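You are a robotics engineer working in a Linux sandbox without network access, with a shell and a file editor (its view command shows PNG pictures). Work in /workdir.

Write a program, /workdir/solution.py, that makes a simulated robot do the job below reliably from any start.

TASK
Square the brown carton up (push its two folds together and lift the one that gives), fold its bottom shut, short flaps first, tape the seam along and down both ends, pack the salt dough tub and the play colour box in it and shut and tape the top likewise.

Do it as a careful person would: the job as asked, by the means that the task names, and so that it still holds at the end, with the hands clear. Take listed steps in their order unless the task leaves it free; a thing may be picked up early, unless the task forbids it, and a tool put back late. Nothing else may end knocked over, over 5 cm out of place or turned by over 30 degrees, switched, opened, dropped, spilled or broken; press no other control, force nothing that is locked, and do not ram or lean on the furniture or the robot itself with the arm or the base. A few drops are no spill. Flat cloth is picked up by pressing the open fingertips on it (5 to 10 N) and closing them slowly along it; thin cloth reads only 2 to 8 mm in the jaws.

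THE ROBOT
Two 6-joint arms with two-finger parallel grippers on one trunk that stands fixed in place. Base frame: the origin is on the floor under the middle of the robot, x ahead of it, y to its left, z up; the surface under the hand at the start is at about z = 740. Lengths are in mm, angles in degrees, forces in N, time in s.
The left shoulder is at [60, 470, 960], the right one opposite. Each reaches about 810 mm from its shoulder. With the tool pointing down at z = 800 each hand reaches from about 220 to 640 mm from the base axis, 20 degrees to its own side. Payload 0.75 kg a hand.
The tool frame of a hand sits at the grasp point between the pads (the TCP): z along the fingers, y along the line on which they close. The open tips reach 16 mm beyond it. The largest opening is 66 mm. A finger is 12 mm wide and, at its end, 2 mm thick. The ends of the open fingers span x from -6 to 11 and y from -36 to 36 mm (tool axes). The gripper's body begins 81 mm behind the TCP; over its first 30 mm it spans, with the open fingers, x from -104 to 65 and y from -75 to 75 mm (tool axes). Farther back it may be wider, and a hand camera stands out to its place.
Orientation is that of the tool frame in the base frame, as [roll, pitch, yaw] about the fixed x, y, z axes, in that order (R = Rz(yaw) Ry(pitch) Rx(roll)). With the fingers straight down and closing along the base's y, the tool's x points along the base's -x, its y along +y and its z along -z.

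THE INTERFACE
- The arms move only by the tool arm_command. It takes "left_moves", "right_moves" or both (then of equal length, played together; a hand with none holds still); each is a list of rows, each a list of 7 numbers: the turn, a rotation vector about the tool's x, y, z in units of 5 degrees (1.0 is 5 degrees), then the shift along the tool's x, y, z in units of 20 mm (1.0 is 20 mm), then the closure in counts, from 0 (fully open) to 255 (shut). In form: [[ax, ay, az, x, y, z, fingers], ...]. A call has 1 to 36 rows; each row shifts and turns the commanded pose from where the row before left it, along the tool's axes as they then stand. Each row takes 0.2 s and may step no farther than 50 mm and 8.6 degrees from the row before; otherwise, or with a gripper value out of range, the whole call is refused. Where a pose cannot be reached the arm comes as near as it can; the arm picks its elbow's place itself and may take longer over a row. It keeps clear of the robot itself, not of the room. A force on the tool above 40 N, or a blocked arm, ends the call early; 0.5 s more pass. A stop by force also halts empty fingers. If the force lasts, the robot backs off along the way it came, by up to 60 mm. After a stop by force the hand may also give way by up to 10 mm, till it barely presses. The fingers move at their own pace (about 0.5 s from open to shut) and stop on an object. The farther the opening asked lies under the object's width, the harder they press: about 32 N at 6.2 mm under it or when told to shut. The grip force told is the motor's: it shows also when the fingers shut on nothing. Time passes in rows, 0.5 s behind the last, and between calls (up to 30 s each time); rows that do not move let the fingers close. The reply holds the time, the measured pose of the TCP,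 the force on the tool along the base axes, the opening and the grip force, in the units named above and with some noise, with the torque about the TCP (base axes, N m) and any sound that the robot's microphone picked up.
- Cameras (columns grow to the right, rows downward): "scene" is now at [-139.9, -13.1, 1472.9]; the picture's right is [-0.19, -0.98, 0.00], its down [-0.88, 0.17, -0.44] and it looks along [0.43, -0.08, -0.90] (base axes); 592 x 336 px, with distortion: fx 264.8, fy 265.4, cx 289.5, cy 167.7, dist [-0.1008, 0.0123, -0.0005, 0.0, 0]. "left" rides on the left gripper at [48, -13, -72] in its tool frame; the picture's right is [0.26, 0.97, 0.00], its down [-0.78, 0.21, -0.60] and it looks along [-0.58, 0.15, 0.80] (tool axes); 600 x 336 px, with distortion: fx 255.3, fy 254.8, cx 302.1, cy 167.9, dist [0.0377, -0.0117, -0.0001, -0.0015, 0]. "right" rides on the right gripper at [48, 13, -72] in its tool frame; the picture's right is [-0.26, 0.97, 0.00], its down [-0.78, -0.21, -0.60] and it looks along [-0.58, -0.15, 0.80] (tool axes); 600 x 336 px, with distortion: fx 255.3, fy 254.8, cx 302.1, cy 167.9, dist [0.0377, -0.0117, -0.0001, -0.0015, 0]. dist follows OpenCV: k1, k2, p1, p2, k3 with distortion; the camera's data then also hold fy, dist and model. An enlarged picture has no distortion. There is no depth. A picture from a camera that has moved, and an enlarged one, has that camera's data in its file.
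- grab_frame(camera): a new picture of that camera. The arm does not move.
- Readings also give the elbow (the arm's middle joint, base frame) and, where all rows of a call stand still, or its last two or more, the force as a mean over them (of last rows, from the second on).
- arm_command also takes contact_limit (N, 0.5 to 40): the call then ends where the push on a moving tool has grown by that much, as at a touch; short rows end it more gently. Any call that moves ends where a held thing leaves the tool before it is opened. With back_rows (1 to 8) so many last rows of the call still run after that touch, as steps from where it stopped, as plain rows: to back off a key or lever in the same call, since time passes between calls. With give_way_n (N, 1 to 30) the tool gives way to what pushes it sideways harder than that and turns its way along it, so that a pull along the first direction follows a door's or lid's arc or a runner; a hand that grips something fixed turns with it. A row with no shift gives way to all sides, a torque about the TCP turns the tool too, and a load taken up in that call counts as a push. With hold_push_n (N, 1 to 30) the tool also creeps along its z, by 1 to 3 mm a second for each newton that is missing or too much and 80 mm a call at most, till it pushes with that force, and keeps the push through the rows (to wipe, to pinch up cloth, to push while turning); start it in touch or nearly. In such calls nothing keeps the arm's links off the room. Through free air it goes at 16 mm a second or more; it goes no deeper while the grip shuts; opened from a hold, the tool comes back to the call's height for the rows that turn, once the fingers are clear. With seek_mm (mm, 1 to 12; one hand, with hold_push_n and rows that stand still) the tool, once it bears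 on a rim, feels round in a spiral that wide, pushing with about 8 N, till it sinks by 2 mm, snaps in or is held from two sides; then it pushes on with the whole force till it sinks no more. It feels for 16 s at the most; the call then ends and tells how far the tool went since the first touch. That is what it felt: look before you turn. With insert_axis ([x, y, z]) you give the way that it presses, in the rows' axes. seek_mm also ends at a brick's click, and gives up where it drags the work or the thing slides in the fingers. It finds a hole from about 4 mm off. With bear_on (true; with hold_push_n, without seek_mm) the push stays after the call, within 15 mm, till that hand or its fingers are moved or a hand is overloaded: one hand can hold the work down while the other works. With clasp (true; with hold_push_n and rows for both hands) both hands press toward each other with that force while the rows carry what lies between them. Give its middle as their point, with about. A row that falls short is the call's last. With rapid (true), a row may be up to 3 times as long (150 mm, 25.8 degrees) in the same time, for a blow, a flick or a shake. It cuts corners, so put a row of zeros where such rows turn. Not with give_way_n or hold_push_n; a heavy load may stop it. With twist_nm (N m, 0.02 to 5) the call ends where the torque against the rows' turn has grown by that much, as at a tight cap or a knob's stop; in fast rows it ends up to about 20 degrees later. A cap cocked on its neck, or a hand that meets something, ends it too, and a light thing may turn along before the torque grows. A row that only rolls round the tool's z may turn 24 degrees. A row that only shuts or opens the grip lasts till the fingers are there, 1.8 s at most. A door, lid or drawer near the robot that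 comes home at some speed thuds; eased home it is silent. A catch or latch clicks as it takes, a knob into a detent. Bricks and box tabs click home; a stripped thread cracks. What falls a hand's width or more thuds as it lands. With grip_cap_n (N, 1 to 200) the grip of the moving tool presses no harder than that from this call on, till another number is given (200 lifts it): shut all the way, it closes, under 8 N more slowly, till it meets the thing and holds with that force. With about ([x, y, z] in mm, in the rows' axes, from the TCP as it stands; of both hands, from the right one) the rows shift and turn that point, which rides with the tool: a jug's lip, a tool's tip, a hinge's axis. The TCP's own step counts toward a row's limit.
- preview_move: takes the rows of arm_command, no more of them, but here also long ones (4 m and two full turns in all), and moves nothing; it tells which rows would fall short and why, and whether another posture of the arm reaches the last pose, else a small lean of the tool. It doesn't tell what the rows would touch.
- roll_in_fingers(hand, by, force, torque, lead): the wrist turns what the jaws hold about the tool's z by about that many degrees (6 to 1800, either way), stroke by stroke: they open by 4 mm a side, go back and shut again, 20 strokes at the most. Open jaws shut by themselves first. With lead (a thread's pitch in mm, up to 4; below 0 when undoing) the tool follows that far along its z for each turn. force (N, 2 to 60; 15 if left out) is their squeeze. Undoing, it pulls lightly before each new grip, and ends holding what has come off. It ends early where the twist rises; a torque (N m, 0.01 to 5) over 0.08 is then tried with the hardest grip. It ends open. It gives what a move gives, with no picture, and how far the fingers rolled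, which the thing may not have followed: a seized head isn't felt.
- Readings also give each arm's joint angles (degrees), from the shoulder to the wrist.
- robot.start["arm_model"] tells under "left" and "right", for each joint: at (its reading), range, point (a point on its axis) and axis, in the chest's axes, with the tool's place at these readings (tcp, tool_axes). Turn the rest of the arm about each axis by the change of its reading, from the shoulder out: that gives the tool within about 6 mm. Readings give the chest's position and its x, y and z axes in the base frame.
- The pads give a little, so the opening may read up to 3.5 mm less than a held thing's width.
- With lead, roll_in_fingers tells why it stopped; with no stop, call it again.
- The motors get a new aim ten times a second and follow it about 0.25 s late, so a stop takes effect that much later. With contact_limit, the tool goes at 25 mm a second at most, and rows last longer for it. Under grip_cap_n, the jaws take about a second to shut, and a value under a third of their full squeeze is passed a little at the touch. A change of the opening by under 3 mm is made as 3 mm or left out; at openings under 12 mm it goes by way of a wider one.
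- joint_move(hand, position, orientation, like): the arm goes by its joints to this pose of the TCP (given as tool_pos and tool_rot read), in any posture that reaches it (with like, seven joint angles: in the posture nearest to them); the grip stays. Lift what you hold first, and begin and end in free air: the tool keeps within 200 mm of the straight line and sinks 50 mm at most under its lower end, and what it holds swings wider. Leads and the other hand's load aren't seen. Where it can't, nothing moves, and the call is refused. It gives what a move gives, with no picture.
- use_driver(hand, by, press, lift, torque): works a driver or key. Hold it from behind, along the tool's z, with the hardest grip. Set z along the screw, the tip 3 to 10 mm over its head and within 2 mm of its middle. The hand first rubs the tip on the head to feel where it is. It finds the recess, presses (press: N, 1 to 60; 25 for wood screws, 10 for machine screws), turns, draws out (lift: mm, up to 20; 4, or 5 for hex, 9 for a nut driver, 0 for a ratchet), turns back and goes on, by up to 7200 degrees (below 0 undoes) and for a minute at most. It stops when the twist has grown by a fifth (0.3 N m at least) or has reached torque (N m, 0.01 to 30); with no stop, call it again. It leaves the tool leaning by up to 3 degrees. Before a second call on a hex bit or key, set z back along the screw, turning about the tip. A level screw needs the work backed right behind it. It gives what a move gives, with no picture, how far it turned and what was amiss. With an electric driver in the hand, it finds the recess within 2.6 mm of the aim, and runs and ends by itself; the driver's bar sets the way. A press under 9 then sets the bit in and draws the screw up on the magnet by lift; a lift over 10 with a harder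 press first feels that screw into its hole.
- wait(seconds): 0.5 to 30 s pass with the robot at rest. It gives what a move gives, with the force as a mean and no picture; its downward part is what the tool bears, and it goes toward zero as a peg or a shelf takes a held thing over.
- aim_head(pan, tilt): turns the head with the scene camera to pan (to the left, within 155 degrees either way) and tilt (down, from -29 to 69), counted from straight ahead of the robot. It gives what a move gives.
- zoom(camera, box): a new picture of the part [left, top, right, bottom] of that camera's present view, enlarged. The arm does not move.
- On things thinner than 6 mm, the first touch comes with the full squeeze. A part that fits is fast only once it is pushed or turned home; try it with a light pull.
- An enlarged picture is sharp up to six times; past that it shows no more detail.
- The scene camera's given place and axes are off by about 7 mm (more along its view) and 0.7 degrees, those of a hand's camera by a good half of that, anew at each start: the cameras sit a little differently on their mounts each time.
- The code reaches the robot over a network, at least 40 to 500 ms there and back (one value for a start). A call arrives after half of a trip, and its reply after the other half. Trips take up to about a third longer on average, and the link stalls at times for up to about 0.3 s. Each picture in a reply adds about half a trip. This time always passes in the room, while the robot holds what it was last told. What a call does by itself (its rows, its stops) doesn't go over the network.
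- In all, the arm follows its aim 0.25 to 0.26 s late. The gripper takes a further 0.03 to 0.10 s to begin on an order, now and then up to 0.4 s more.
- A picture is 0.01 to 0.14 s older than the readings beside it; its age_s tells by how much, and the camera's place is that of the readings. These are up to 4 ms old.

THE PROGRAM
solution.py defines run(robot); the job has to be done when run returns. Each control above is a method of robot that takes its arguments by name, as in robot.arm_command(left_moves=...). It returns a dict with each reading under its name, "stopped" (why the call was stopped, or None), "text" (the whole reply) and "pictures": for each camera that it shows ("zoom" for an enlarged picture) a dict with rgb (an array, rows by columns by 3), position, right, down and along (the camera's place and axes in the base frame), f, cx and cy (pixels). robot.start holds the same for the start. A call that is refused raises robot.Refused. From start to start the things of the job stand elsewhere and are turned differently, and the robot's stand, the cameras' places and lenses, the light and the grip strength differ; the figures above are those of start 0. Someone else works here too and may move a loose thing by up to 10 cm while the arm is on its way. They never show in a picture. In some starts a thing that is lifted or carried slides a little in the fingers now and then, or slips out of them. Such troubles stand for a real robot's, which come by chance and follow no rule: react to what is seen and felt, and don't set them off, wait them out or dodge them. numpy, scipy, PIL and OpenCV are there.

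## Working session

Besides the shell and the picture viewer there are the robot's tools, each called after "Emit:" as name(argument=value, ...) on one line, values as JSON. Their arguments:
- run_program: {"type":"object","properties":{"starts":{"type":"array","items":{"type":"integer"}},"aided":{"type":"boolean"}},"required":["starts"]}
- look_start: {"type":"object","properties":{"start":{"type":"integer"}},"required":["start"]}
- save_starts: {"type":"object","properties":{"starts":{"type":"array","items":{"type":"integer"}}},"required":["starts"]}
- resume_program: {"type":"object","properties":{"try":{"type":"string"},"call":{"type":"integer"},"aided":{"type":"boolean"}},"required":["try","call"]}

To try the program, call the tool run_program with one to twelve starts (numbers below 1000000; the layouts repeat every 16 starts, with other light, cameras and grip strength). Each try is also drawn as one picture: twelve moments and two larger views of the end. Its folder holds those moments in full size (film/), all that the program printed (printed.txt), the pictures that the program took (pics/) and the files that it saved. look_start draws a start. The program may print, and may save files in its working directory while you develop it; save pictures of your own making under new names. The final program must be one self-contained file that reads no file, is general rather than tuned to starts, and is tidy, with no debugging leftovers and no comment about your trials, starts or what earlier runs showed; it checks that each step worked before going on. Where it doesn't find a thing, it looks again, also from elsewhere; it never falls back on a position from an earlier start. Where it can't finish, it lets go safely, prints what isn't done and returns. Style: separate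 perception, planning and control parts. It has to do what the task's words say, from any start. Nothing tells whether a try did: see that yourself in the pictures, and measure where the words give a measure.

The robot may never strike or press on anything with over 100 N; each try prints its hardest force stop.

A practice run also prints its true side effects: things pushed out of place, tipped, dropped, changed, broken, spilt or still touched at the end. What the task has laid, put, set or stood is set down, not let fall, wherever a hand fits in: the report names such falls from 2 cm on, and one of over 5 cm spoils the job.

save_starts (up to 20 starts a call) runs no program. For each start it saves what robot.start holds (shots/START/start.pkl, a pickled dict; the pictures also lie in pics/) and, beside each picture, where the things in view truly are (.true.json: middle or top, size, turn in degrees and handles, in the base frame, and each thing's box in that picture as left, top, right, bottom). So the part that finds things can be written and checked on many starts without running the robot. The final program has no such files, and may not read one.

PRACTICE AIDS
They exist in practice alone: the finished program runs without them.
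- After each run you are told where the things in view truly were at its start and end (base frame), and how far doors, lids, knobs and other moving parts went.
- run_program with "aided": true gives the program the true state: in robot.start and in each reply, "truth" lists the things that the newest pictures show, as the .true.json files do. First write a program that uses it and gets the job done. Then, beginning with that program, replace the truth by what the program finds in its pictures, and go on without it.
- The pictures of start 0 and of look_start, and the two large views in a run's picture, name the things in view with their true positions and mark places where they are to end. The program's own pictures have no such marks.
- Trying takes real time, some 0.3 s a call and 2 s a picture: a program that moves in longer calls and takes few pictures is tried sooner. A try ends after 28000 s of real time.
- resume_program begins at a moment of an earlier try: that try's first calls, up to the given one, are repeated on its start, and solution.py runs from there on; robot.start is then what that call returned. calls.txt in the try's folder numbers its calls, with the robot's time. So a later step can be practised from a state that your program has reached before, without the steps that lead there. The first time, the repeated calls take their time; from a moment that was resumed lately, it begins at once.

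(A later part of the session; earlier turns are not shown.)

```bash
cd /workdir; cat src/h_job.py
```

```text
# ======================================================================== the job

GRIP_FORCE = 20
WIDTHS = {TUB: (46, 60), BOX: (37, 51), GUN: (16, 28), FALLEN_GUN: (16, 28), FLAT_CARTON: (0.8, 9)}


class Job:
    """The steps of the job, each with its check."""

    def __init__(self, robot):
        self.rig = Rig(robot)
        self.left, self.right = self.rig.left, self.rig.right
        self.eyes = Eyes(self.rig)
        self.places, self.carton, self.floor = {}, None, {self.left: 0.0, self.right: 0.0}
        self.taken, self.gun_home, self.gun_fell, self.hold = {}, None, False, None

    def persist(self, attempt, tries, trouble, *arms):
        """Repeat an attempt till it tells that its aim is reached. Where a move is stopped, these hands or both back off first."""
        stopped = False
        for count in range(tries):
            try:
                if stopped:
                    self.back_off(*arms or (self.left, self.right))
                    stopped = False
                if attempt(count):
                    return
            except Stopped:
                stopped = True
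        raise Failed(trouble)

    def back_off(self, *arms):
        """Put back whatever these hands hold, and take them to rest."""
        ways = {arm: -Z if arm.push[2] < -7 else arm.aim.R[:, 2] for arm in arms}
        for arm in arms:
            thing, grip = self.taken.get(arm, (None, None))
            if thing is GUN and self.holds(arm, GUN):
                self.return_gun()
                continue
            arm.push, self.gun_fell = np.zeros(3), self.gun_fell or thing is GUN
            if thing in (TUB, BOX) and self.holds(arm, thing):
                lift = max(arm.aim.p[2] + 40, TABLE + LID + RIM + 60) - grip.p[2]
                self.rig.move({arm: arm.aim + (grip.p[2] + lift - arm.aim.p[2]) * Z}, step=15)
                self.rig.travel({arm: grip + lift * Z}, step=20)
                self.set_down(arm, grip)
            elif thing in (FLAT_CARTON, FALLEN_GUN):
                self.rig.touch(arm, 15)
            if thing is not None:
                self.let_go(arm, min(66, arm.opening + 14))
        self.rig.move({arm: arm.aim - 30 * ways[arm] for arm in arms}, step=15)
        self.rest(*arms)

    def give_up(self):
        """Let go of everything safely, as far as that can be done."""
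        for _ in range(3):
            try:
                return self.back_off(self.left, self.right)
            except (Failed, self.rig.robot.Refused):
                continue

    # ---- getting to know the room

    def calibrate(self):
        """Take pictures from many sides, to learn where the hands and the cameras truly are."""
        rig, eyes = self.rig, self.eyes
        for arm in (self.left, self.right):
            rig.swing(arm, posture(arm.hand, ASIDE))
        rig.call('aim_head', pan=0, tilt=52)
        shots = [eyes.shot('scene', (x, y, x + 210, y + 119)) for x, y in ((190, 60), (190, 140), (60, 80), (320, 90))]
        for shift in (0, 6):
            for arm in (self.left, self.right):
                for q in VIEWPOINTS:
                    rig.swing(arm, posture(arm.hand, q - vec(shift, shift, 0, 0, 0, 0)))
                    shots.append(eyes.shot(arm.hand))
                rig.swing(arm, posture(arm.hand, ASIDE))
            if eyes.calibrate(shots):
                return rig.set_zeros(eyes.calibration)
        raise Failed('the cameras show too little to place the hands by')

    def survey(self):
        for thing in (FLAT_CARTON, GUN, TUB, BOX):
            self.find(thing)
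        self.map = self.eyes.table_map(self.places)
        self.eyes.note_backdrop(self.map)
        self.stations = Stations(self.room(*self.places), self.places[GUN])
        for arm in (self.left, self.right):
            self.rig.swing(arm, REST[arm.hand])

    def room(self, *without, carton=None):
        places = {thing: place for thing, place in self.places.items() if thing not in without}
        return Room(self.map, places, carton or self.carton)

    def find(self, thing):
        """Find a thing on the table: from the head, and failing that from the hands."""
        place = self.eyes.find(thing, near=self.places.get(thing))
        for arm, q in product((self.left, self.right), VIEWPOINTS[[4, 5]]):
            if place is None and arm not in self.taken and not arm.push.any():
                back = arm.aim
                self.rig.grip(arm, OPEN)
                self.rig.swing(arm, posture(arm.hand, q))
                place = self.eyes.find(thing, arm.hand) or self.eyes.find(thing)
                self.rig.swing(arm, back)
        if place is None:
            raise Failed(f'the {thing.name} is not to be seen')
        self.places[thing] = place
        return place

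    def rest(self, *arms):
        """Raise these hands and take them out of the head's sight of the work."""
        for arm in arms:
            arm.push, arm.trim = np.zeros(3), np.zeros(6)
        self.rig.move({arm: arm.aim + max(0, (930 if self.carton else 900) - arm.aim(TIP)[2]) * Z for arm in arms})
        self.rig.travel({arm: REST[arm.hand] for arm in arms})
        for arm in arms:
            self.rig.resync(arm)

    # ---- taking and setting down the tub and the box

    def pick(self, arm, thing, bite):
        """Grip the tub or the box where it stands. Gives the grip's tilt."""
        rig, place = self.rig, self.places[thing]
        arm.closure = OPEN
        for _ in range(4):
            ease, tilt, grip = best_grip(self.room(thing, FLAT_CARTON), arm.hand, thing, place, bite)
            if ease < 0:
                raise Stopped(f'the {thing.name} stands out of reach')
            rig.travel({arm: grip + HOVER + 30 * grip.R[:, 0]})
            seen = self.eyes.find(thing, arm.hand, place) or self.find(thing)
            moved, place = np.linalg.norm(seen.p - place.p), seen
            self.places[thing] = place
            if moved < 15:
                break
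        grip = min((pose for _, pose in grips(thing, place, bite.at_tilt(tilt))), key=lambda pose: np.linalg.norm(pose.R - grip.R))
        rig.move({arm: [grip + HOVER, grip + 45 * Z]})
        rig.move({arm: grip}, step=5, contact_limit=20)
        rig.settle(arm)
        self.taken[arm] = thing, grip
        rig.grip(arm, SHUT, grip_cap_n=GRIP_FORCE)
        self.check_hold(arm, thing)
        return tilt

    def holds(self, arm, thing):
        return WIDTHS[thing][0] < arm.opening < WIDTHS[thing][1]

    def check_hold(self, arm, thing):
        if not self.holds(arm, thing):
            raise Stopped(f'the {thing.name} is not in the hand')

    def let_go(self, arm, opening=66):
        arm.push, arm.load = np.zeros(3), Load()
        self.rig.grip(arm, closure(opening), grip_cap_n=200)
        self.taken.pop(arm, None)

    def set_down(self, arm, pose):
        """Lower what the hand holds till it stands."""
        self.rig.move({arm: pose + 14 * Z}, step=15)
        self.rig.settle(arm)
        self.rig.touch(arm, 22)

    def packing_station(self, thing, place):
        """The best place for the open carton while a thing is packed from where it stands, and the ease of that."""
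        options = [self.stations.packing + vec(0, -shift, LID) for shift in (0, 20, 40, 55)]
        return first_good(options, lambda carton: packing_ease(self.room(thing, FLAT_CARTON, carton=carton), thing, place), 11)

    def park(self, thing):
        """Stand the tub or the box where the left hand can take it for packing, and where it is not in the way till then."""
        def attempt(count):
            place, room, bite, slack = self.find(thing), self.room(thing, FLAT_CARTON), PARKING[thing], 5 * count
            out_of_the_way = self.carton is not None or parking_margin(room, self.stations, thing, place) > 2 - slack
            if out_of_the_way and self.packing_station(thing, place)[1] > max(1, 5 - slack):
                return True
            arm = self.left if best_grip(room, 'left', thing, place, bite)[0] > 0 else self.right
            bite = bite.at_tilt(self.pick(arm, thing, bite))
            place, room = self.places[thing], self.room(thing)

            def ease(spot):
                setting = best_grip(room, arm.hand, thing, spot, bite)[0] + 5
                return setting if arm is self.right or setting < 0 else min(setting, self.packing_station(thing, spot)[1])
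            spot = first_good(spots(room, self.stations, thing, place, midway=arm is self.right) + [place], ease, 10)[0]
            grip = best_grip(room, arm.hand, thing, spot, bite)[2]
            lift = carrying_height(self.room(thing, FLAT_CARTON), thing, place, spot) * Z
            self.rig.move({arm: arm.aim + lift}, step=15)
            self.rig.travel({arm: grip + lift}, step=20)
            self.set_down(arm, grip)
            self.places[thing] = spot
            self.let_go(arm)
            self.rest(arm)
        self.persist(attempt, 7, f'the {thing.name} cannot be moved out of the way')

    def make_room(self):
        self.park(TUB)
        self.park(BOX)

    # ---- squaring the carton up

    def slide_carton(self):
        """Slide the flat carton, under the fingertips, to where both hands can work on it."""
        rig, goal = self.rig, self.stations.squaring

        def attempt(_):
            place = self.find(FLAT_CARTON)
            if np.linalg.norm(place.p - goal.p) < 18 and abs(wrap(heading(place))) < 5:
                return True
            room = self.room(FLAT_CARTON)
            route = sliding_route(room, place, goal)
            grips = {rig.arms[hand]: grip for hand, grip in sliding_grips(room, [place] + route).items()}
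            for arm in grips:
                arm.closure = OPEN
            rig.travel({arm: place * grip + 120 * Z for arm, grip in grips.items()})
            rig.move({arm: place * grip + 15 * Z for arm, grip in grips.items()})
            if all(rig.touch(arm, 30) for arm in grips):
                grips = {arm: grip + (arm.aim.p - (place * grip).p) * Z for arm, grip in grips.items()}
                for pose in route:
                    for arm, grip in grips.items():
                        way = (pose * grip).p - arm.aim.p
                        arm.push = (way / max(np.linalg.norm(way), 5) * 4.5 - 11 * Z) / len(grips)
                    rig.move({arm: pose * grip for arm, grip in grips.items()}, step=8, spin=2, ease=False)
            self.rest(*grips)
        self.persist(attempt, 7, 'the flat carton cannot be slid into reach of both hands')

    def lift_fold(self, place, angle, height):
        """Push the carton's two folds together and lift the right one. Gives the carton's place once its walls stand."""
        rig, left, right = self.rig, self.left, self.right
        left.closure, right.closure = SHUT, OPEN
        floor = {left: 0.0, right: 0.0}
        prop = lambda y, rise=0.0, angle=0.0: fold_prop(place, y, floor[left] + rise, angle)
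        lifter = lambda angle, out=0.0, rise=0.0: fold_lifter(place, angle, height, out, floor[right] + rise)
        rig.travel({left: prop(125, 170), right: lifter(angle, 14, 170 - raised(angle)[2])})
        rig.move({left: prop(115, 22), right: lifter(angle, 14, 14)})
        for arm, point in [(left, TIP), (right, OUTER)][:2 if angle < 9 else 1]:
            rig.touch(arm, 40)
            floor[arm] = self.floor[arm] = arm.point(point)[2] - TABLE
        left.push = -3 * Z
        rig.move({left: [prop(115), prop(106)], right: [lifter(angle, 14), lifter(angle, 7)]}, step=8)
        rig.settle(right, within=0.7)
        rig.move({left: prop(LENGTH / 2), right: lifter(angle)}, step=8)

        def squeeze(angle, force):
            way = unit(LENGTH * Y - raised(angle)) * force
            left.push, right.push = place.R @ vec(0, -way[1], -3), place.R @ (way - np.interp(angle, (20, 45), (0, 1.5)) * Z)
            rig.move({left: [prop(LENGTH / 2, angle=angle)] * 2, right: [lifter(angle)] * 2}, step=8, spin=3)
            span = lambda one, other: np.linalg.norm(one(TIP) - other(OUTER))
            return span(left.pose, right.pose) - span(left.aim, right.aim)

        squeeze(angle, 3)
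        first, path = squeeze(angle, 6), [angle]
        place = place + place.R @ Y * (place.inverse()(left.point())[1] - LENGTH / 2 - 1)
        for step, force in (stage for stage in SQUEEZE if stage[0] > angle):
            path.append(step)
            if not -16 < squeeze(step, force) < first + (5.5 if step <= 30 else 20):
                break
        else:
            return place
        for step in sorted(set(path[:-1]), reverse=True):
            squeeze(step, 4)
        left.push, right.push = np.zeros(3), np.zeros(3)
        rig.move({left: left.aim + place.R @ vec(0, 8, 16), right: right.aim - place.R @ Y * 15}, step=6)
        rig.move({left: left.aim + place.R @ vec(0, 70, 150), right: right.aim + 120 * Z})
        return None

    def overbend(self, place, angle, furthest):
        """Lean the walls far past upright by a fingertip on top, so that they spring back to square."""
        rig, left, right = self.rig, self.left, self.right
        propped, right.closure = left.push.any(), OPEN
        top = lambda angle, rise: top_presser(place, angle, rise)
        if not propped:
            rig.travel({right: top(angle, 60)})
            rig.move({right: top(angle, 12)})
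        right.push = place.R @ vec(0, 2, -4)
        rig.move({right: top(angle, -2)}, step=4, spin=2)
        rise = right.point(INNER)[2] - top(angle, 0)(INNER)[2]
        right.push = place.R @ vec(0, 2, -8)
        rig.move({right: [top(angle, rise)] * 2})
        if propped:
            left.push = np.zeros(3)
            rig.move({left: left.aim + place.R @ vec(0, 35, 8), right: top(97, rise)}, step=6, spin=2)
            rig.move({left: left.aim + place.R @ vec(0, 110, 190)})
        for step in np.linspace(97, furthest, 6):
            right.push = place.R @ vec(0, np.interp(step, (90, 120), (2.5, 0)), -np.interp(step, (100, 140), (8, 4)))
            rig.move({right: top(step, rise)}, step=8, spin=3)
        rig.call('wait', seconds=6)
        right.push = np.zeros(3)
        rig.move({right: [top(step, rise + 0.15 * (furthest - step)) for step in np.linspace(furthest, 100, 4)[1:]]
                  + [top(95, 35)]}, step=10, spin=4)

    def square_up(self):
        heights, furthest = (6, 5, 7.5, 4, 6.5, 8.5, 3, 6, 5, 7), 141

        def attempt(count):
            nonlocal furthest
            place, angle = self.eyes.tube(self.places[FLAT_CARTON])
            if place is None or angle < 9:
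                self.slide_carton()
                place, angle = self.places[FLAT_CARTON], 2
            self.places[FLAT_CARTON] = place
            if abs(angle - 90) < 6:
                return True
            if angle < 76:
                place, angle = self.lift_fold(place, angle, heights[count] if angle < 9 else -2), 87
            else:
                furthest += 0.8 * (90 - angle)
            if place is not None:
< truncated lines 304-543 >
...    self.check_hold(arm, GUN)
        return place

    def take_gun(self):
        """Grip the gun's handle, let the gun swing down about it on its toe, and bring it upright."""
        rig, arm = self.rig, self.right
        place = self.grip_gun()
        self.gun_home, self.hold, grip = self.gun_home or place, None, self.taken[arm][1]
        rig.grip(arm, SHUT, grip_cap_n=12)
        arm.load = Load(0.6 * GUN_WEIGHT)
        rig.move({arm: [gun_raised(grip, angle) for angle in np.linspace(0, GUN_HANG, 6)[1:]]}, step=15)
        rig.settle(arm)
        rig.grip(arm, SHUT, grip_cap_n=200)
        self.show_gun()

    def show_gun(self):
        """Bring the gun before the head, and see how it hangs in the fingers."""
        rig, arm, shown = self.rig, self.right, gun_shown(self.carton)
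        high = lambda pose: pose + (self.carton.p[2] + 280 - pose(TIP)[2]) * Z
        arm.push, arm.trim, arm.load = np.zeros(3), np.zeros(6), Load(GUN_WEIGHT)
        if self.hold is None:
            rig.move({arm: [arm.aim + 20 * Z, gun_lifted(arm.aim)]}, step=15)
            rig.move({arm: gun_turning(arm.aim, shown)}, spin=8)
            self.hold = gun_hold(GUN_HANG + 4)
        elif np.linalg.norm(arm.aim.p - shown.p) > 30:
            rig.move({arm: [high(arm.aim), high(shown + vec(-40, 90, 0)), shown]}, step=20, spin=5)
        self.check_hold(arm, GUN)
        self.hold = self.eyes.gun_hold(arm.pose, self.hold) or self.hold
        arm.load = Load(GUN_WEIGHT, self.hold.inverse()(GUN_CENTRE), self.hold.inverse()(ROLLER))

    def return_gun(self):
        """Set the gun on its toe where it belongs, and let it down on its side."""
        rig, arm = self.rig, self.right
        self.show_gun()
        grip, hold = gun_grip(self.gun_home, arm.zero), self.hold
        hang = np.degrees(np.arctan2(hold.R[0, 2], -hold.R[2, 2]))
        lowered = lambda angle: gun_raised(grip, angle, hold(TIP))
        rig.move({arm: gun_turning(arm.aim, gun_lifted(lowered(hang)))}, spin=8)
        rig.move({arm: [lowered(hang) + 30 * Z, lowered(hang - 2)]}, step=12)
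        arm.load = Load(0.6 * GUN_WEIGHT)
        rig.move({arm: lowered(hang - 6)}, step=8, grip_cap_n=12)
        rig.move({arm: [lowered(angle) for angle in np.linspace(hang - 6, 4, 5)[1:]]}, step=12)
        arm.load = Load()
        rig.move({arm: lowered(0)}, step=4)
        self.let_go(arm, 50)
        self.rest(arm)

    def tidy_gun(self):
        """Put the gun back, and see that it lies where it belongs."""
        def attempt(count):
            if self.right not in self.taken:
                if close_to(self.find_gun(), self.gun_home, 18 + 5 * count, 9 + 3 * count):
                    return True
                self.take_gun()
            self.return_gun()
        self.persist(attempt, 6, 'the tape gun is not back in its place')

    def roll(self, along, height, lean, forward=0.0, down=0.0, step=6):
        """Take the gun's roller to a place at the seam, pressing forward and down. Gives where it seems to be."""
        left, right, carton = self.left, self.right, self.felt(self.right)
        right.push = carton.R @ vec(forward, 0, -down)
        paths = {right: taping_gun(carton, along, height, lean) * self.hold}
        if left.push.any():
            left.push, paths[left] = carton.R @ vec(-0.6 * forward, 0, left.push[2]), left.aim
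        self.rig.move(paths, step=step, spin=4)
        return (carton.inverse() * right.pose * self.hold.inverse())(ROLLER)

    def catch_tape(self):
        """Press the tape's end on the far wall and roll it up toward the edge.

        Gives where the wall seems to be under a light and under a firm push, which the gun yields to."""
        rig, roll = self.rig, self.roll
        for lean, force in ((-18, 7), (-24, 8), (-18, 10)):
            roll(-WALL - 15, -5, lean, step=10)
            rig.settle(self.right)
            light = roll(-WALL, -5, lean, 4)[0]
            firm = min(roll(light, -2, lean, force)[0], -WALL + 8)
            rig.heard = ''
            firm = roll(firm, 30, -18, force)[0]
            if 'rip' in rig.heard.split('snap')[-1]:
                rig.heard = ''
                return light, firm
            roll(-WALL - 15, 30, -18)
        raise Stopped('the tape does not catch on the wall')

    def tape_far_edge(self, light, firm):
        """Roll the tape up the far wall and over its edge. Gives the height at which the roller seems to run on top."""
        roll, onto = self.roll, light + 30
        edge = next((height for height in range(41, 80, 4) if roll(firm - 2, height, -18, 6)[0] > firm + 4), 80)
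        roll(light + 4, edge + 10, -12, 3)
        for height in range(edge + 12, 100, 5):
            if roll(onto, height, -4, 1)[0] > onto - 9:
                break
        top = roll(onto, max(edge - 2, LID + 4), 2, 0.5, 4)[2]
        top = roll(onto, top, 8, 1, 12)[2]
        if not LID - 9 < top < LID + 28:
            raise Stopped('the roller does not get on top')
        return top

    def roll_on_top(self, along, top, lean, force):
        """Roll on along the seam. Gives the height at which the roller seems to run; None once it is over the near edge."""
        reached, aside, height = self.roll(along, top, lean, 2 if lean < 20 else 1, force)
        if reached > 95 and height < top - 5:
            return None
        if abs(aside) > 22 or abs(height - top) > 14:
            raise Stopped('the roller has left the seam')
        return height if lean < 30 else top

    def make_way(self):
        """Take the left hand off the seam, and hold the carton down beside it."""
        rig, left, carton = self.rig, self.left, self.carton
        holder, left.push = side_holder(self.felt(left)), np.zeros(3)
        rig.move({left: left.aim + carton.R @ vec(20, -10, 45)})
        left.closure = SHUT
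        rig.move({left: [holder + carton.R @ vec(35, -30, 40), holder + 12 * Z]})
        rig.settle(left)
        for force in (8, 22):
            left.push = -force * Z
            rig.move({left: holder}, step=5)

    def tape_seam(self, wall, top):
        """Roll the tape along the seam and round the near edge. Gives the height at which the roller seemed to run."""
        for along in (-55, -30):
            top = self.roll_on_top(along, top, 8, 12)
        self.make_way()
        for way, lean, force in ((122, 8, 12), (162, 14, 13), (193, 26, 13), (191, 44, 9), (191, 58, 8),
                                 (201, 58, 9), (210, 58, 9), (219, 58, 8), (228, 58, 7)):
            height = self.roll_on_top(wall + way, top, lean, force)
            if height is None:
                break
            top = height
        return top

    def tape_near_end(self, top):
        """Roll the tape down the near wall from just under its edge. True if the tape has not torn till there.

        The gun swings down in the fingers as it is pressed on this wall, so the hand rises meanwhile."""
        roll = self.roll
        for landing in (top - 14, top - 20, top - 26):
            roll(WALL + 4, landing, 60)
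            self.rig.settle(self.right)
            wall = roll(WALL - 2, landing + 2, 60, -3)[0]
            for rise in (8, 12):
                wall = roll(wall - 2, landing + rise, 60, -6)[0]
            if wall > WALL - 30:
                break
            roll(WALL + 4, top, 60)
        else:
            raise Stopped('the roller does not get on the near wall')
        roll(wall, top - 30, 60, -6)
        whole = 'snap' not in self.rig.heard
        roll(wall, top - 50, 60, -6)
        return whole

    def lay_tape(self):
        """Roll the tape up the far end, along the seam and down the near end, and cut it. True if it went on in one piece."""
        rig, left = self.rig, self.left
        light, firm = self.catch_tape()
        whole = self.tape_near_end(self.tape_seam(light, self.tape_far_edge(light, firm)))
        for along, height, lean in ((WALL + 8, 10, 58), (150, 25, 48), (160, 90, 30)):
            self.roll(along, height, lean)
        left.push = np.zeros(3)
        rig.move({left: [left.aim + 25 * Z, left.aim + self.carton.R @ vec(40, -130, 80)]})
        self.rest(left)
        return whole

    def ready_gun(self, lower):
        """Hold the flaps shut with the left hand, and bring the gun before the far end with the right one."""
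        def attempt(_):
            if self.gun_fell:
                self.find_gun()
            if not self.left.push.any():
                self.hold_flaps(lower)
            self.carton = self.eyes.shut_carton(self.carton, lower)
            self.take_gun()
            self.roll(-190, 30, 0, step=15)
            return True
        self.persist(attempt, 6, 'the tape gun does not stay in the hand', self.right)

    def tape(self, lower):
        """Tape the shut flaps, and again if the tape has torn or does not show along the seam and down the end."""
        def attempt(_):
            self.ready_gun(lower)
            whole = self.lay_tape()
            self.tidy_gun()
            self.carton = self.eyes.shut_carton(self.carton, lower)
            return whole and self.eyes.taped(self.carton)
        self.persist(attempt, 6, 'the tape does not hold')

    # ---- moving the carton between both hands

    def clasp(self, clasp, share=0.0, out=0.0, rise=0.0, drift=None, **options):
        """Take both hands to their places in a clasp, pressing toward each other with a share of its force."""
        paths = {}
        for arm, side in ((self.left, 1), (self.right, -1)):
            arm.push = -side * share * clasp.force * clasp.middle.R[:, 0]
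            paths[arm] = clasp.pose(arm.hand, out) + (self.floor[arm] + rise) * Z + (drift[arm] if drift else 0)
        self.rig.move(paths, **options)

    def spread(self, clasp):
        """How much farther apart than they are aimed the clasping hands stand."""
        left, right = (arm.point() - arm.aim(TIP) for arm in (self.left, self.right))
        return (left - right) @ clasp.middle.R[:, 0]

    def carry(self, route):
        """Take the carton along a route of clasps, making up for how the arms trail; stop if it gets away."""
        arms, clasp = (self.left, self.right), route[0]
        self.left.closure = self.right.closure = closure(clasp.opening)
        self.rig.travel({arm: clasp.pose(arm.hand, 35) + 120 * Z for arm in arms})
        self.clasp(clasp, out=25, rise=20)
        self.clasp(clasp, out=15)
        self.rig.settle(*arms)
        for share in (0.2, 0.6, 1):
            self.clasp(clasp, share, step=4)
        drift = {arm: np.zeros(3) for arm in arms}
        for clasp in route[1:] if abs(self.spread(clasp)) < 14 else ():
            self.clasp(clasp, 1, drift=drift, step=10, spin=5, ease=False)
            if self.spread(clasp) < -16:
                break
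            apart = clasp.middle.R[:, 0] * self.spread(clasp) / 2
            for arm, side in zip(arms, (1, -1)):
                drift[arm] = 0.4 * drift[arm] - 0.6 * (arm.point() - arm.aim(TIP) - side * apart)
        self.clasp(clasp, 0.3, drift=drift)
        self.clasp(clasp, out=18, rise=5, drift=drift, step=5)
        self.clasp(clasp, out=35, rise=TABLE + 210 - clasp.middle.p[2])
        self.rest(*arms)

    def see_carton(self, upper, lower, *elsewhere):
        """Find the standing carton again, where it was or at other places where it may be."""
        for place in (*elsewhere, self.carton):
            seen = self.eyes.carton(place, upper, lower)
            if seen is not None:
                self.carton = seen
                return seen
        raise Failed('the carton is not to be seen standing')

    def bring(self, station, upper, lower, leeway=0.0):
        """Bring the standing carton to a station: by a flap if its top is open, else between both hands."""
        def attempt(count):
            carton, slack = self.see_carton(upper, lower, *[station][:count]), leeway + min(12 + 6 * count, 30)
            if close_to(carton, station, slack, slack / 2):
                return True
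            if upper == SHUT_END:
                return self.carry(shifting_route(carton, station))
            hand, side = dragging_hand(carton, station)
            arm = self.rig.arms[hand]
            self.drag(arm, side, station)
            self.rig.settle(arm, within=3)
            self.leave_flap(arm, side, 0)
            self.rest(arm)
        self.persist(attempt, 6, 'the carton does not come along')

    def flip(self):
        """Turn the carton over between both hands."""
        station, height = flipping_place(Room(self.map, self.places), self.stations.packing)

        def attempt(count):
            if count and not self.eyes.taped(self.see_carton(SHUT_END, OPEN_END), ends=False):
                return self.see_carton(OPEN_END, SHUT_END)
            self.bring(station, SHUT_END, OPEN_END)
            self.carry(flipping_route(self.carton, height))
        self.persist(attempt, 5, 'the carton does not turn over')

    # ---- packing

    def stow(self, thing):
        """Set the tub or the box on the carton's floor."""
        rig, arm = self.rig, self.left
        self.pick(arm, thing, PACKING[thing])
        rig.move({arm: [arm.aim + 15 * Z, arm.aim + OVER_RIM]}, step=15)
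        self.see_carton(OPEN_END, SHUT_END)
        pose = stowing(self.felt(arm), thing)
        rig.travel({arm: pose + OVER_RIM}, step=20)
        rig.move({arm: pose + 75 * Z}, step=15)
        rig.settle(arm)
        self.set_down(arm, pose)
        self.let_go(arm, min(66, arm.opening + 13))
        rig.move({arm: [arm.aim + 30 * Z, arm.aim + OVER_RIM - 30 * Z]}, step=12)
        arm.closure = OPEN
        self.rest(arm)

    def pack(self, thing):
        def attempt(count):
            carton = self.see_carton(OPEN_END, SHUT_END)
            if count and self.eyes.inside(thing, carton):
                return True
            self.park(thing)
            if packing_ease(self.room(thing), thing, self.places[thing]) < 5:
                self.bring(self.packing_station(thing, self.places[thing])[0], OPEN_END, SHUT_END)
            self.stow(thing)
        self.persist(attempt, 6, f'the {thing.name} does not get into the carton')
        del self.places[thing]

    def steps(self):
        return [('look round', self.calibrate), ('find the things', self.survey), ('make room', self.make_room),
                ('slide the carton into reach', self.slide_carton), ('square the carton up', self.square_up),
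                ('stand it on its head', self.stand_up), ('fold its bottom shut', lambda: self.fold_flaps(OPEN_END)),
                ('tape its bottom', lambda: self.tape(OPEN_END)), ('turn it over', self.flip),
                ('pack the tub', lambda: self.pack(TUB)), ('pack the box', lambda: self.pack(BOX)),
                ('bring it back', lambda: self.bring(self.stations.taping, OPEN_END, SHUT_END, 12)),
                ('fold its top shut', lambda: self.fold_flaps(SHUT_END)), ('tape its top', lambda: self.tape(SHUT_END))]
```

```bash
cd /workdir; sed -n 300,545p src/h_job.py
```

```text
                place, angle = self.lift_fold(place, angle, heights[count] if angle < 9 else -2), 87
            else:
                furthest += 0.8 * (90 - angle)
            if place is not None:
                self.overbend(place, angle, furthest)
            self.rest(self.left, self.right)
        self.persist(attempt, len(heights), 'the carton does not stay square')

    def raise_carton(self, place, goal):
        """Take the lying carton by its upper bottom flap and stand it on its head."""
        rig, arm = self.rig, self.right
        level = as_standing(place) * flap_pinch()
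        grip = level.turned(place.R @ Y * 18, level(TIP))
        arm.closure = OPEN
        rig.swing(arm, grip - 60 * grip.R[:, 2] + 90 * Z)
        rig.move({arm: grip - 50 * grip.R[:, 2]})
        rig.settle(arm)
        rig.move({arm: grip}, step=10)
        self.taken[arm] = FLAT_CARTON, grip
        rig.grip(arm, SHUT)
        self.check_hold(arm, FLAT_CARTON)
        rig.move({arm: [pose * flap_pinch() for pose in raising_route(place, goal)]}, step=12, spin=4)
        rig.settle(arm)
        rig.move({arm: goal * flap_pinch()}, step=4)
        self.let_go(arm, 27)
        rig.move({arm: arm.aim + 55 * Z})
        self.rest(arm)

    def stand_up(self):
        goal = self.stations.taping + RIM * Z

        def attempt(count):
            if count:
                self.carton = self.eyes.carton(goal, OPEN_END, OPEN_END)
                if self.carton is not None:
                    return True
                self.square_up()
            self.raise_carton(self.places[FLAT_CARTON], goal)
        self.persist(attempt, 5, 'the carton does not stand up')
        del self.places[FLAT_CARTON]

    # ---- folding the flaps

    def felt(self, arm):
        """The carton's place, at the height at which this hand has felt the table."""
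        return self.carton + self.floor[arm] * Z

    def drag(self, arm, side, goal):
        """Pinch the open carton's short flap at its +x or -x end, and draw the carton by it to a goal."""
        rig, start = self.rig, self.felt(arm)
        arm.closure = OPEN
        rig.travel({arm: short_flap_pinch(start, side, 0, 105)})
        rig.move({arm: short_flap_pinch(start, side, 0, 40)}, step=12)
        rig.settle(arm)
        self.taken[arm] = FLAT_CARTON, arm.aim
        rig.grip(arm, SHUT)
        self.check_hold(arm, FLAT_CARTON)
        self.carton = upright(*goal.p[:2], heading(goal), self.carton.p[2])
        rig.move({arm: [short_flap_pinch(place, side, 0, 42) for place in between([start, self.felt(arm)], 30, 9)]}, step=8, spin=2.5)

    def leave_flap(self, arm, side, angle):
        self.let_go(arm, 40)
        clear = short_flap_pinch(self.felt(arm), side, angle, 90)
        self.rig.move({arm: [clear, clear + 30 * Z]})

    def crease_short_flaps(self, lower):
        """Pinch each short flap and bend it part way in: so it is easy to fold, and keeps the open tube from shearing."""
        rig, arm = self.rig, self.right
        goal = self.stations.taping * upright(0, 0, -5 * (lower == OPEN_END))
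        for side in (-1, 1):
            pinch = lambda angle: short_flap_pinch(self.felt(arm), side, angle, 40)
            self.drag(arm, side, goal)
            arm.push = -8 * Z
            rig.move({arm: [pinch(angle) for angle in (0, 15, 30, 45)]}, step=8, spin=4)
            rig.call('wait', seconds=5)
            rig.move({arm: pinch(CREASED_END[0])}, step=8, spin=4)
            rig.press(arm, np.zeros(3))
            self.leave_flap(arm, side, CREASED_END[0])
        self.rest(arm)

    def fold_short_flaps(self):
        """Fold both short flaps in: the far one till it stays, while the left hand goes on holding the near one."""
        rig, left, right, carton = self.rig, self.left, self.right, self.carton

        def near(angle, reach, force=0.0):
            point, way = short_flap(1, angle, reach, -WIDTH / 2)
            left.push = carton.R @ way * force
            return at(self.felt(left)(point - 2 * way), leaning(carton, np.interp(angle, (0, 60), (35, 30)), 0, -Y))

        def far(angle, reach, force=0.0, across=-36, tilt=None, lean=0):
            point, way = short_flap(-1, angle, reach, across)
            right.push = carton.R @ way * force
            tilt = np.interp(angle, (0, 90), (40, 25)) if tilt is None else tilt
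            return at(self.felt(right)(point), leaning(carton, -tilt, lean, X))

        left.closure, right.closure = OPEN, SHUT
        rig.travel({left: near(-35, 45) + 60 * Z, right: far(-35, 45) + 60 * Z})
        rig.move({left: near(-25, 45), right: far(-25, 45)})
        rig.settle(left, right)
        for angle, reach in ((0, 45), (20, 44), (40, 42), (60, 39), (80, 36), (93, 34)):
            force = SHORT_CREASE / reach * np.clip(0.2 + (angle - CREASED_END[0]) / 20, 0, 1)
            rig.move({left: near(angle, reach, force), right: far(angle, reach, force)}, step=8)
        for angle, across, tilt, lean in ((115, -26, 15, 4), (135, -18, 7, 8), (152, -15, 3, 10)):
            rig.move({right: far(angle, 38, SHORT_CREASE / 38, across, tilt, lean)}, step=5, spin=4)
        rig.call('wait', seconds=6)
        rig.move({left: near(93, 34, 4), right: far(120, 38, 2, -15, 7, 8)}, step=8)
        rig.move({right: [far(75, 38, 0, -15, 7, 8), far(75, 38, 0, -15, 7, 8) + 90 * Z]})
        rig.settle(left)

    def fold_long_flaps(self):
        """Fold the long flaps over the short ones, and leave the open left hand holding both."""
        rig, left, right, carton = self.rig, self.left, self.right, self.carton

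        def shut_finger(angle, reach, force=0.0):
            point, way = long_flap(1, angle, reach, 32)
            right.push = carton.R @ way * force
            return at(self.felt(right)(point), leaning(carton, -28, np.interp(angle, (0, 60), (15, 27)), Y))

        def outer_finger(angle, reach, force=0.0):
            left.push = carton.R @ long_flap(-1, angle, reach, 0)[1] * force
            return flap_holder(self.felt(left), angle, reach)

        for opening in (51, 36):
            left.closure = closure(opening)
            rig.move({left: [left.aim + carton.R @ Y * 7] * 2})
        rig.travel({right: shut_finger(-25, 58) + 60 * Z})
        rig.move({right: shut_finger(-20, 58)})
        rig.settle(right)
        holding = left.push
        for angle, reach in ((0, 58), (15, 58), (30, 56), (45, 54), (60, 51), (75, 48), (90, 46)):
            goal = shut_finger(angle, reach, LONG_CREASE / reach * min(1, 0.15 + angle / 20))
            left.push = holding - right.push * (1, 1, 0)
            rig.move({right: goal, left: left.aim}, step=8)
            if np.linalg.norm(right.point() - goal(TIP)) > 16:
                raise Stopped('a long flap has jammed')
        rig.press(right, -15 * Z)
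        left.push = np.zeros(3)
        rig.grip(left, closure(50))
        left.closure = OPEN
        rig.move({left: [left.aim + 40 * Z, outer_finger(-10, 54)]}, step=12)
        for angle, reach in ((0, 54), (15, 53), (30, 51), (45, 46), (60, 40), (75, 33), (90, 28)):
            goal = outer_finger(angle, reach, LONG_CREASE / max(reach, 40) * min(1, 0.15 + angle / 20))
            right.push = -15 * Z - left.push * (1, 1, 0)
            rig.move({left: goal, right: right.aim}, step=8)
        rig.press(left, -14 * Z)
        right.push = np.zeros(3)
        rig.move({right: right.aim + carton.R @ vec(-10, 20, 40)})
        rig.press(left, -20 * Z)
        self.rest(right)

    def flaps_held(self):
        return abs(self.felt(self.left).inverse()(self.left.point())[2] - LID - 2) < 9

    def hold_flaps(self, lower):
        """Press the half risen long flaps shut again, from above, with the open left hand."""
        rig, left = self.rig, self.left
        self.carton = self.eyes.carton(self.carton, SHUT_END, lower) or self.carton
        left.closure, pose = OPEN, flap_holder(self.felt(left), 90, 37)
        rig.travel({left: pose + 90 * Z})
        rig.settle(left)
        for rise, force in ((35, 3), (15, 8), (0, 14), (0, 20)):
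            left.push = -force * Z
            rig.move({left: pose + rise * Z}, step=6)
        if not self.flaps_held():
            raise Stopped('the flaps do not shut')

    def fold_flaps(self, lower):
        def attempt(count):
            if count:
                self.back_off(self.left, self.right)
            else:
                self.crease_short_flaps(lower)
            self.see_carton(CREASED_END, lower)
            self.fold_short_flaps()
            self.fold_long_flaps()
            return self.flaps_held()
        self.persist(attempt, 4, 'the flaps do not shut')

    # ---- taping

    def topple_gun(self, gun):
        """Tip the gun over from its edge."""
        path, self.right.closure = toppling(self.room(GUN), gun, self.gun_home), SHUT
        self.rig.travel({self.right: path[0]})
        self.rig.move({self.right: path[1] + 50 * Z})
        self.rig.move({self.right: path[1]}, step=8, contact_limit=20)
        self.rig.move({self.right: path[2]}, step=7)

    def fetch_gun(self, gun):
        """Upend the gun by its handle, whichever side it lies on, and lay it down on its side plate where it belongs."""
        rig, arm = self.rig, self.right
        (rising, sinking), arm.closure = fetching(self.room(GUN), gun, self.gun_home), closure(56)
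        rig.travel({arm: rising[0] + 2 * HOVER})
        rig.move({arm: rising[0] + 45 * Z})
        rig.settle(arm)
        rig.move({arm: rising[0]}, step=8, contact_limit=20)
        self.taken[arm] = FALLEN_GUN, rising[0]
        rig.grip(arm, SHUT, grip_cap_n=12)
        self.check_hold(arm, FALLEN_GUN)
        arm.load = Load(GUN_WEIGHT)
        rig.move({arm: rising[1:]}, step=15)
        rig.move({arm: arm.aim + 30 * Z}, step=10, grip_cap_n=200)
        rig.travel({arm: sinking[0] + 45 * Z}, step=15)
        rig.move({arm: sinking[:2]}, step=10)
        arm.load = Load(0.5 * GUN_WEIGHT)
        rig.move({arm: sinking[2:]}, step=12, grip_cap_n=12)
        self.let_go(arm, 50)

    def find_gun(self):
        """Find the gun. If it has fallen, first lay it on its side plate again, near where it belongs."""
        def attempt(_):
            self.rig.swing(self.right, posture('right', ASIDE))
            gun = self.eyes.fallen_gun()
            if gun is None and self.left.push.any():
                self.back_off(self.left)
                gun = self.eyes.fallen_gun()
            self.rig.swing(self.right, REST['right'])
            if gun is None or gun.R[2, 2] > 0.9 and close_to(gun, self.gun_home, 90, 50):
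                self.places[GUN] = self.gun_home if gun is None else under(gun)
                return True
            (self.topple_gun if abs(gun.R[2, 2]) < 0.5 else self.fetch_gun)(gun)
            self.rest(self.right)
        if self.gun_fell and self.gun_home is not None:
            self.persist(attempt, 9, 'the fallen tape gun cannot be picked up', self.right)
        self.gun_fell = False
        return self.find(GUN)

    def grip_gun(self):
        """Shut the right hand on the lying gun's handle. Gives where the gun lay."""
        rig, arm, place = self.rig, self.right, self.find_gun()
        for _ in range(3):
            arm.closure, aimed = closure(50), place
            rig.travel({arm: gun_grip(aimed, arm.zero) + HOVER})
            place = self.eyes.find(GUN, 'right', aimed) or self.eyes.find(GUN, near=aimed) or aimed
            if close_to(place, aimed, 15, 8):
                place = aimed
                break
        self.places[GUN], grip = place, gun_grip(place, arm.zero)
        rig.move({arm: grip + 30 * Z})
        rig.move({arm: grip}, step=8)
        rig.settle(arm)
        self.taken[arm] = GUN, grip
        rig.grip(arm, SHUT, grip_cap_n=200)
        self.check_hold(arm, GUN)
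        return place
```

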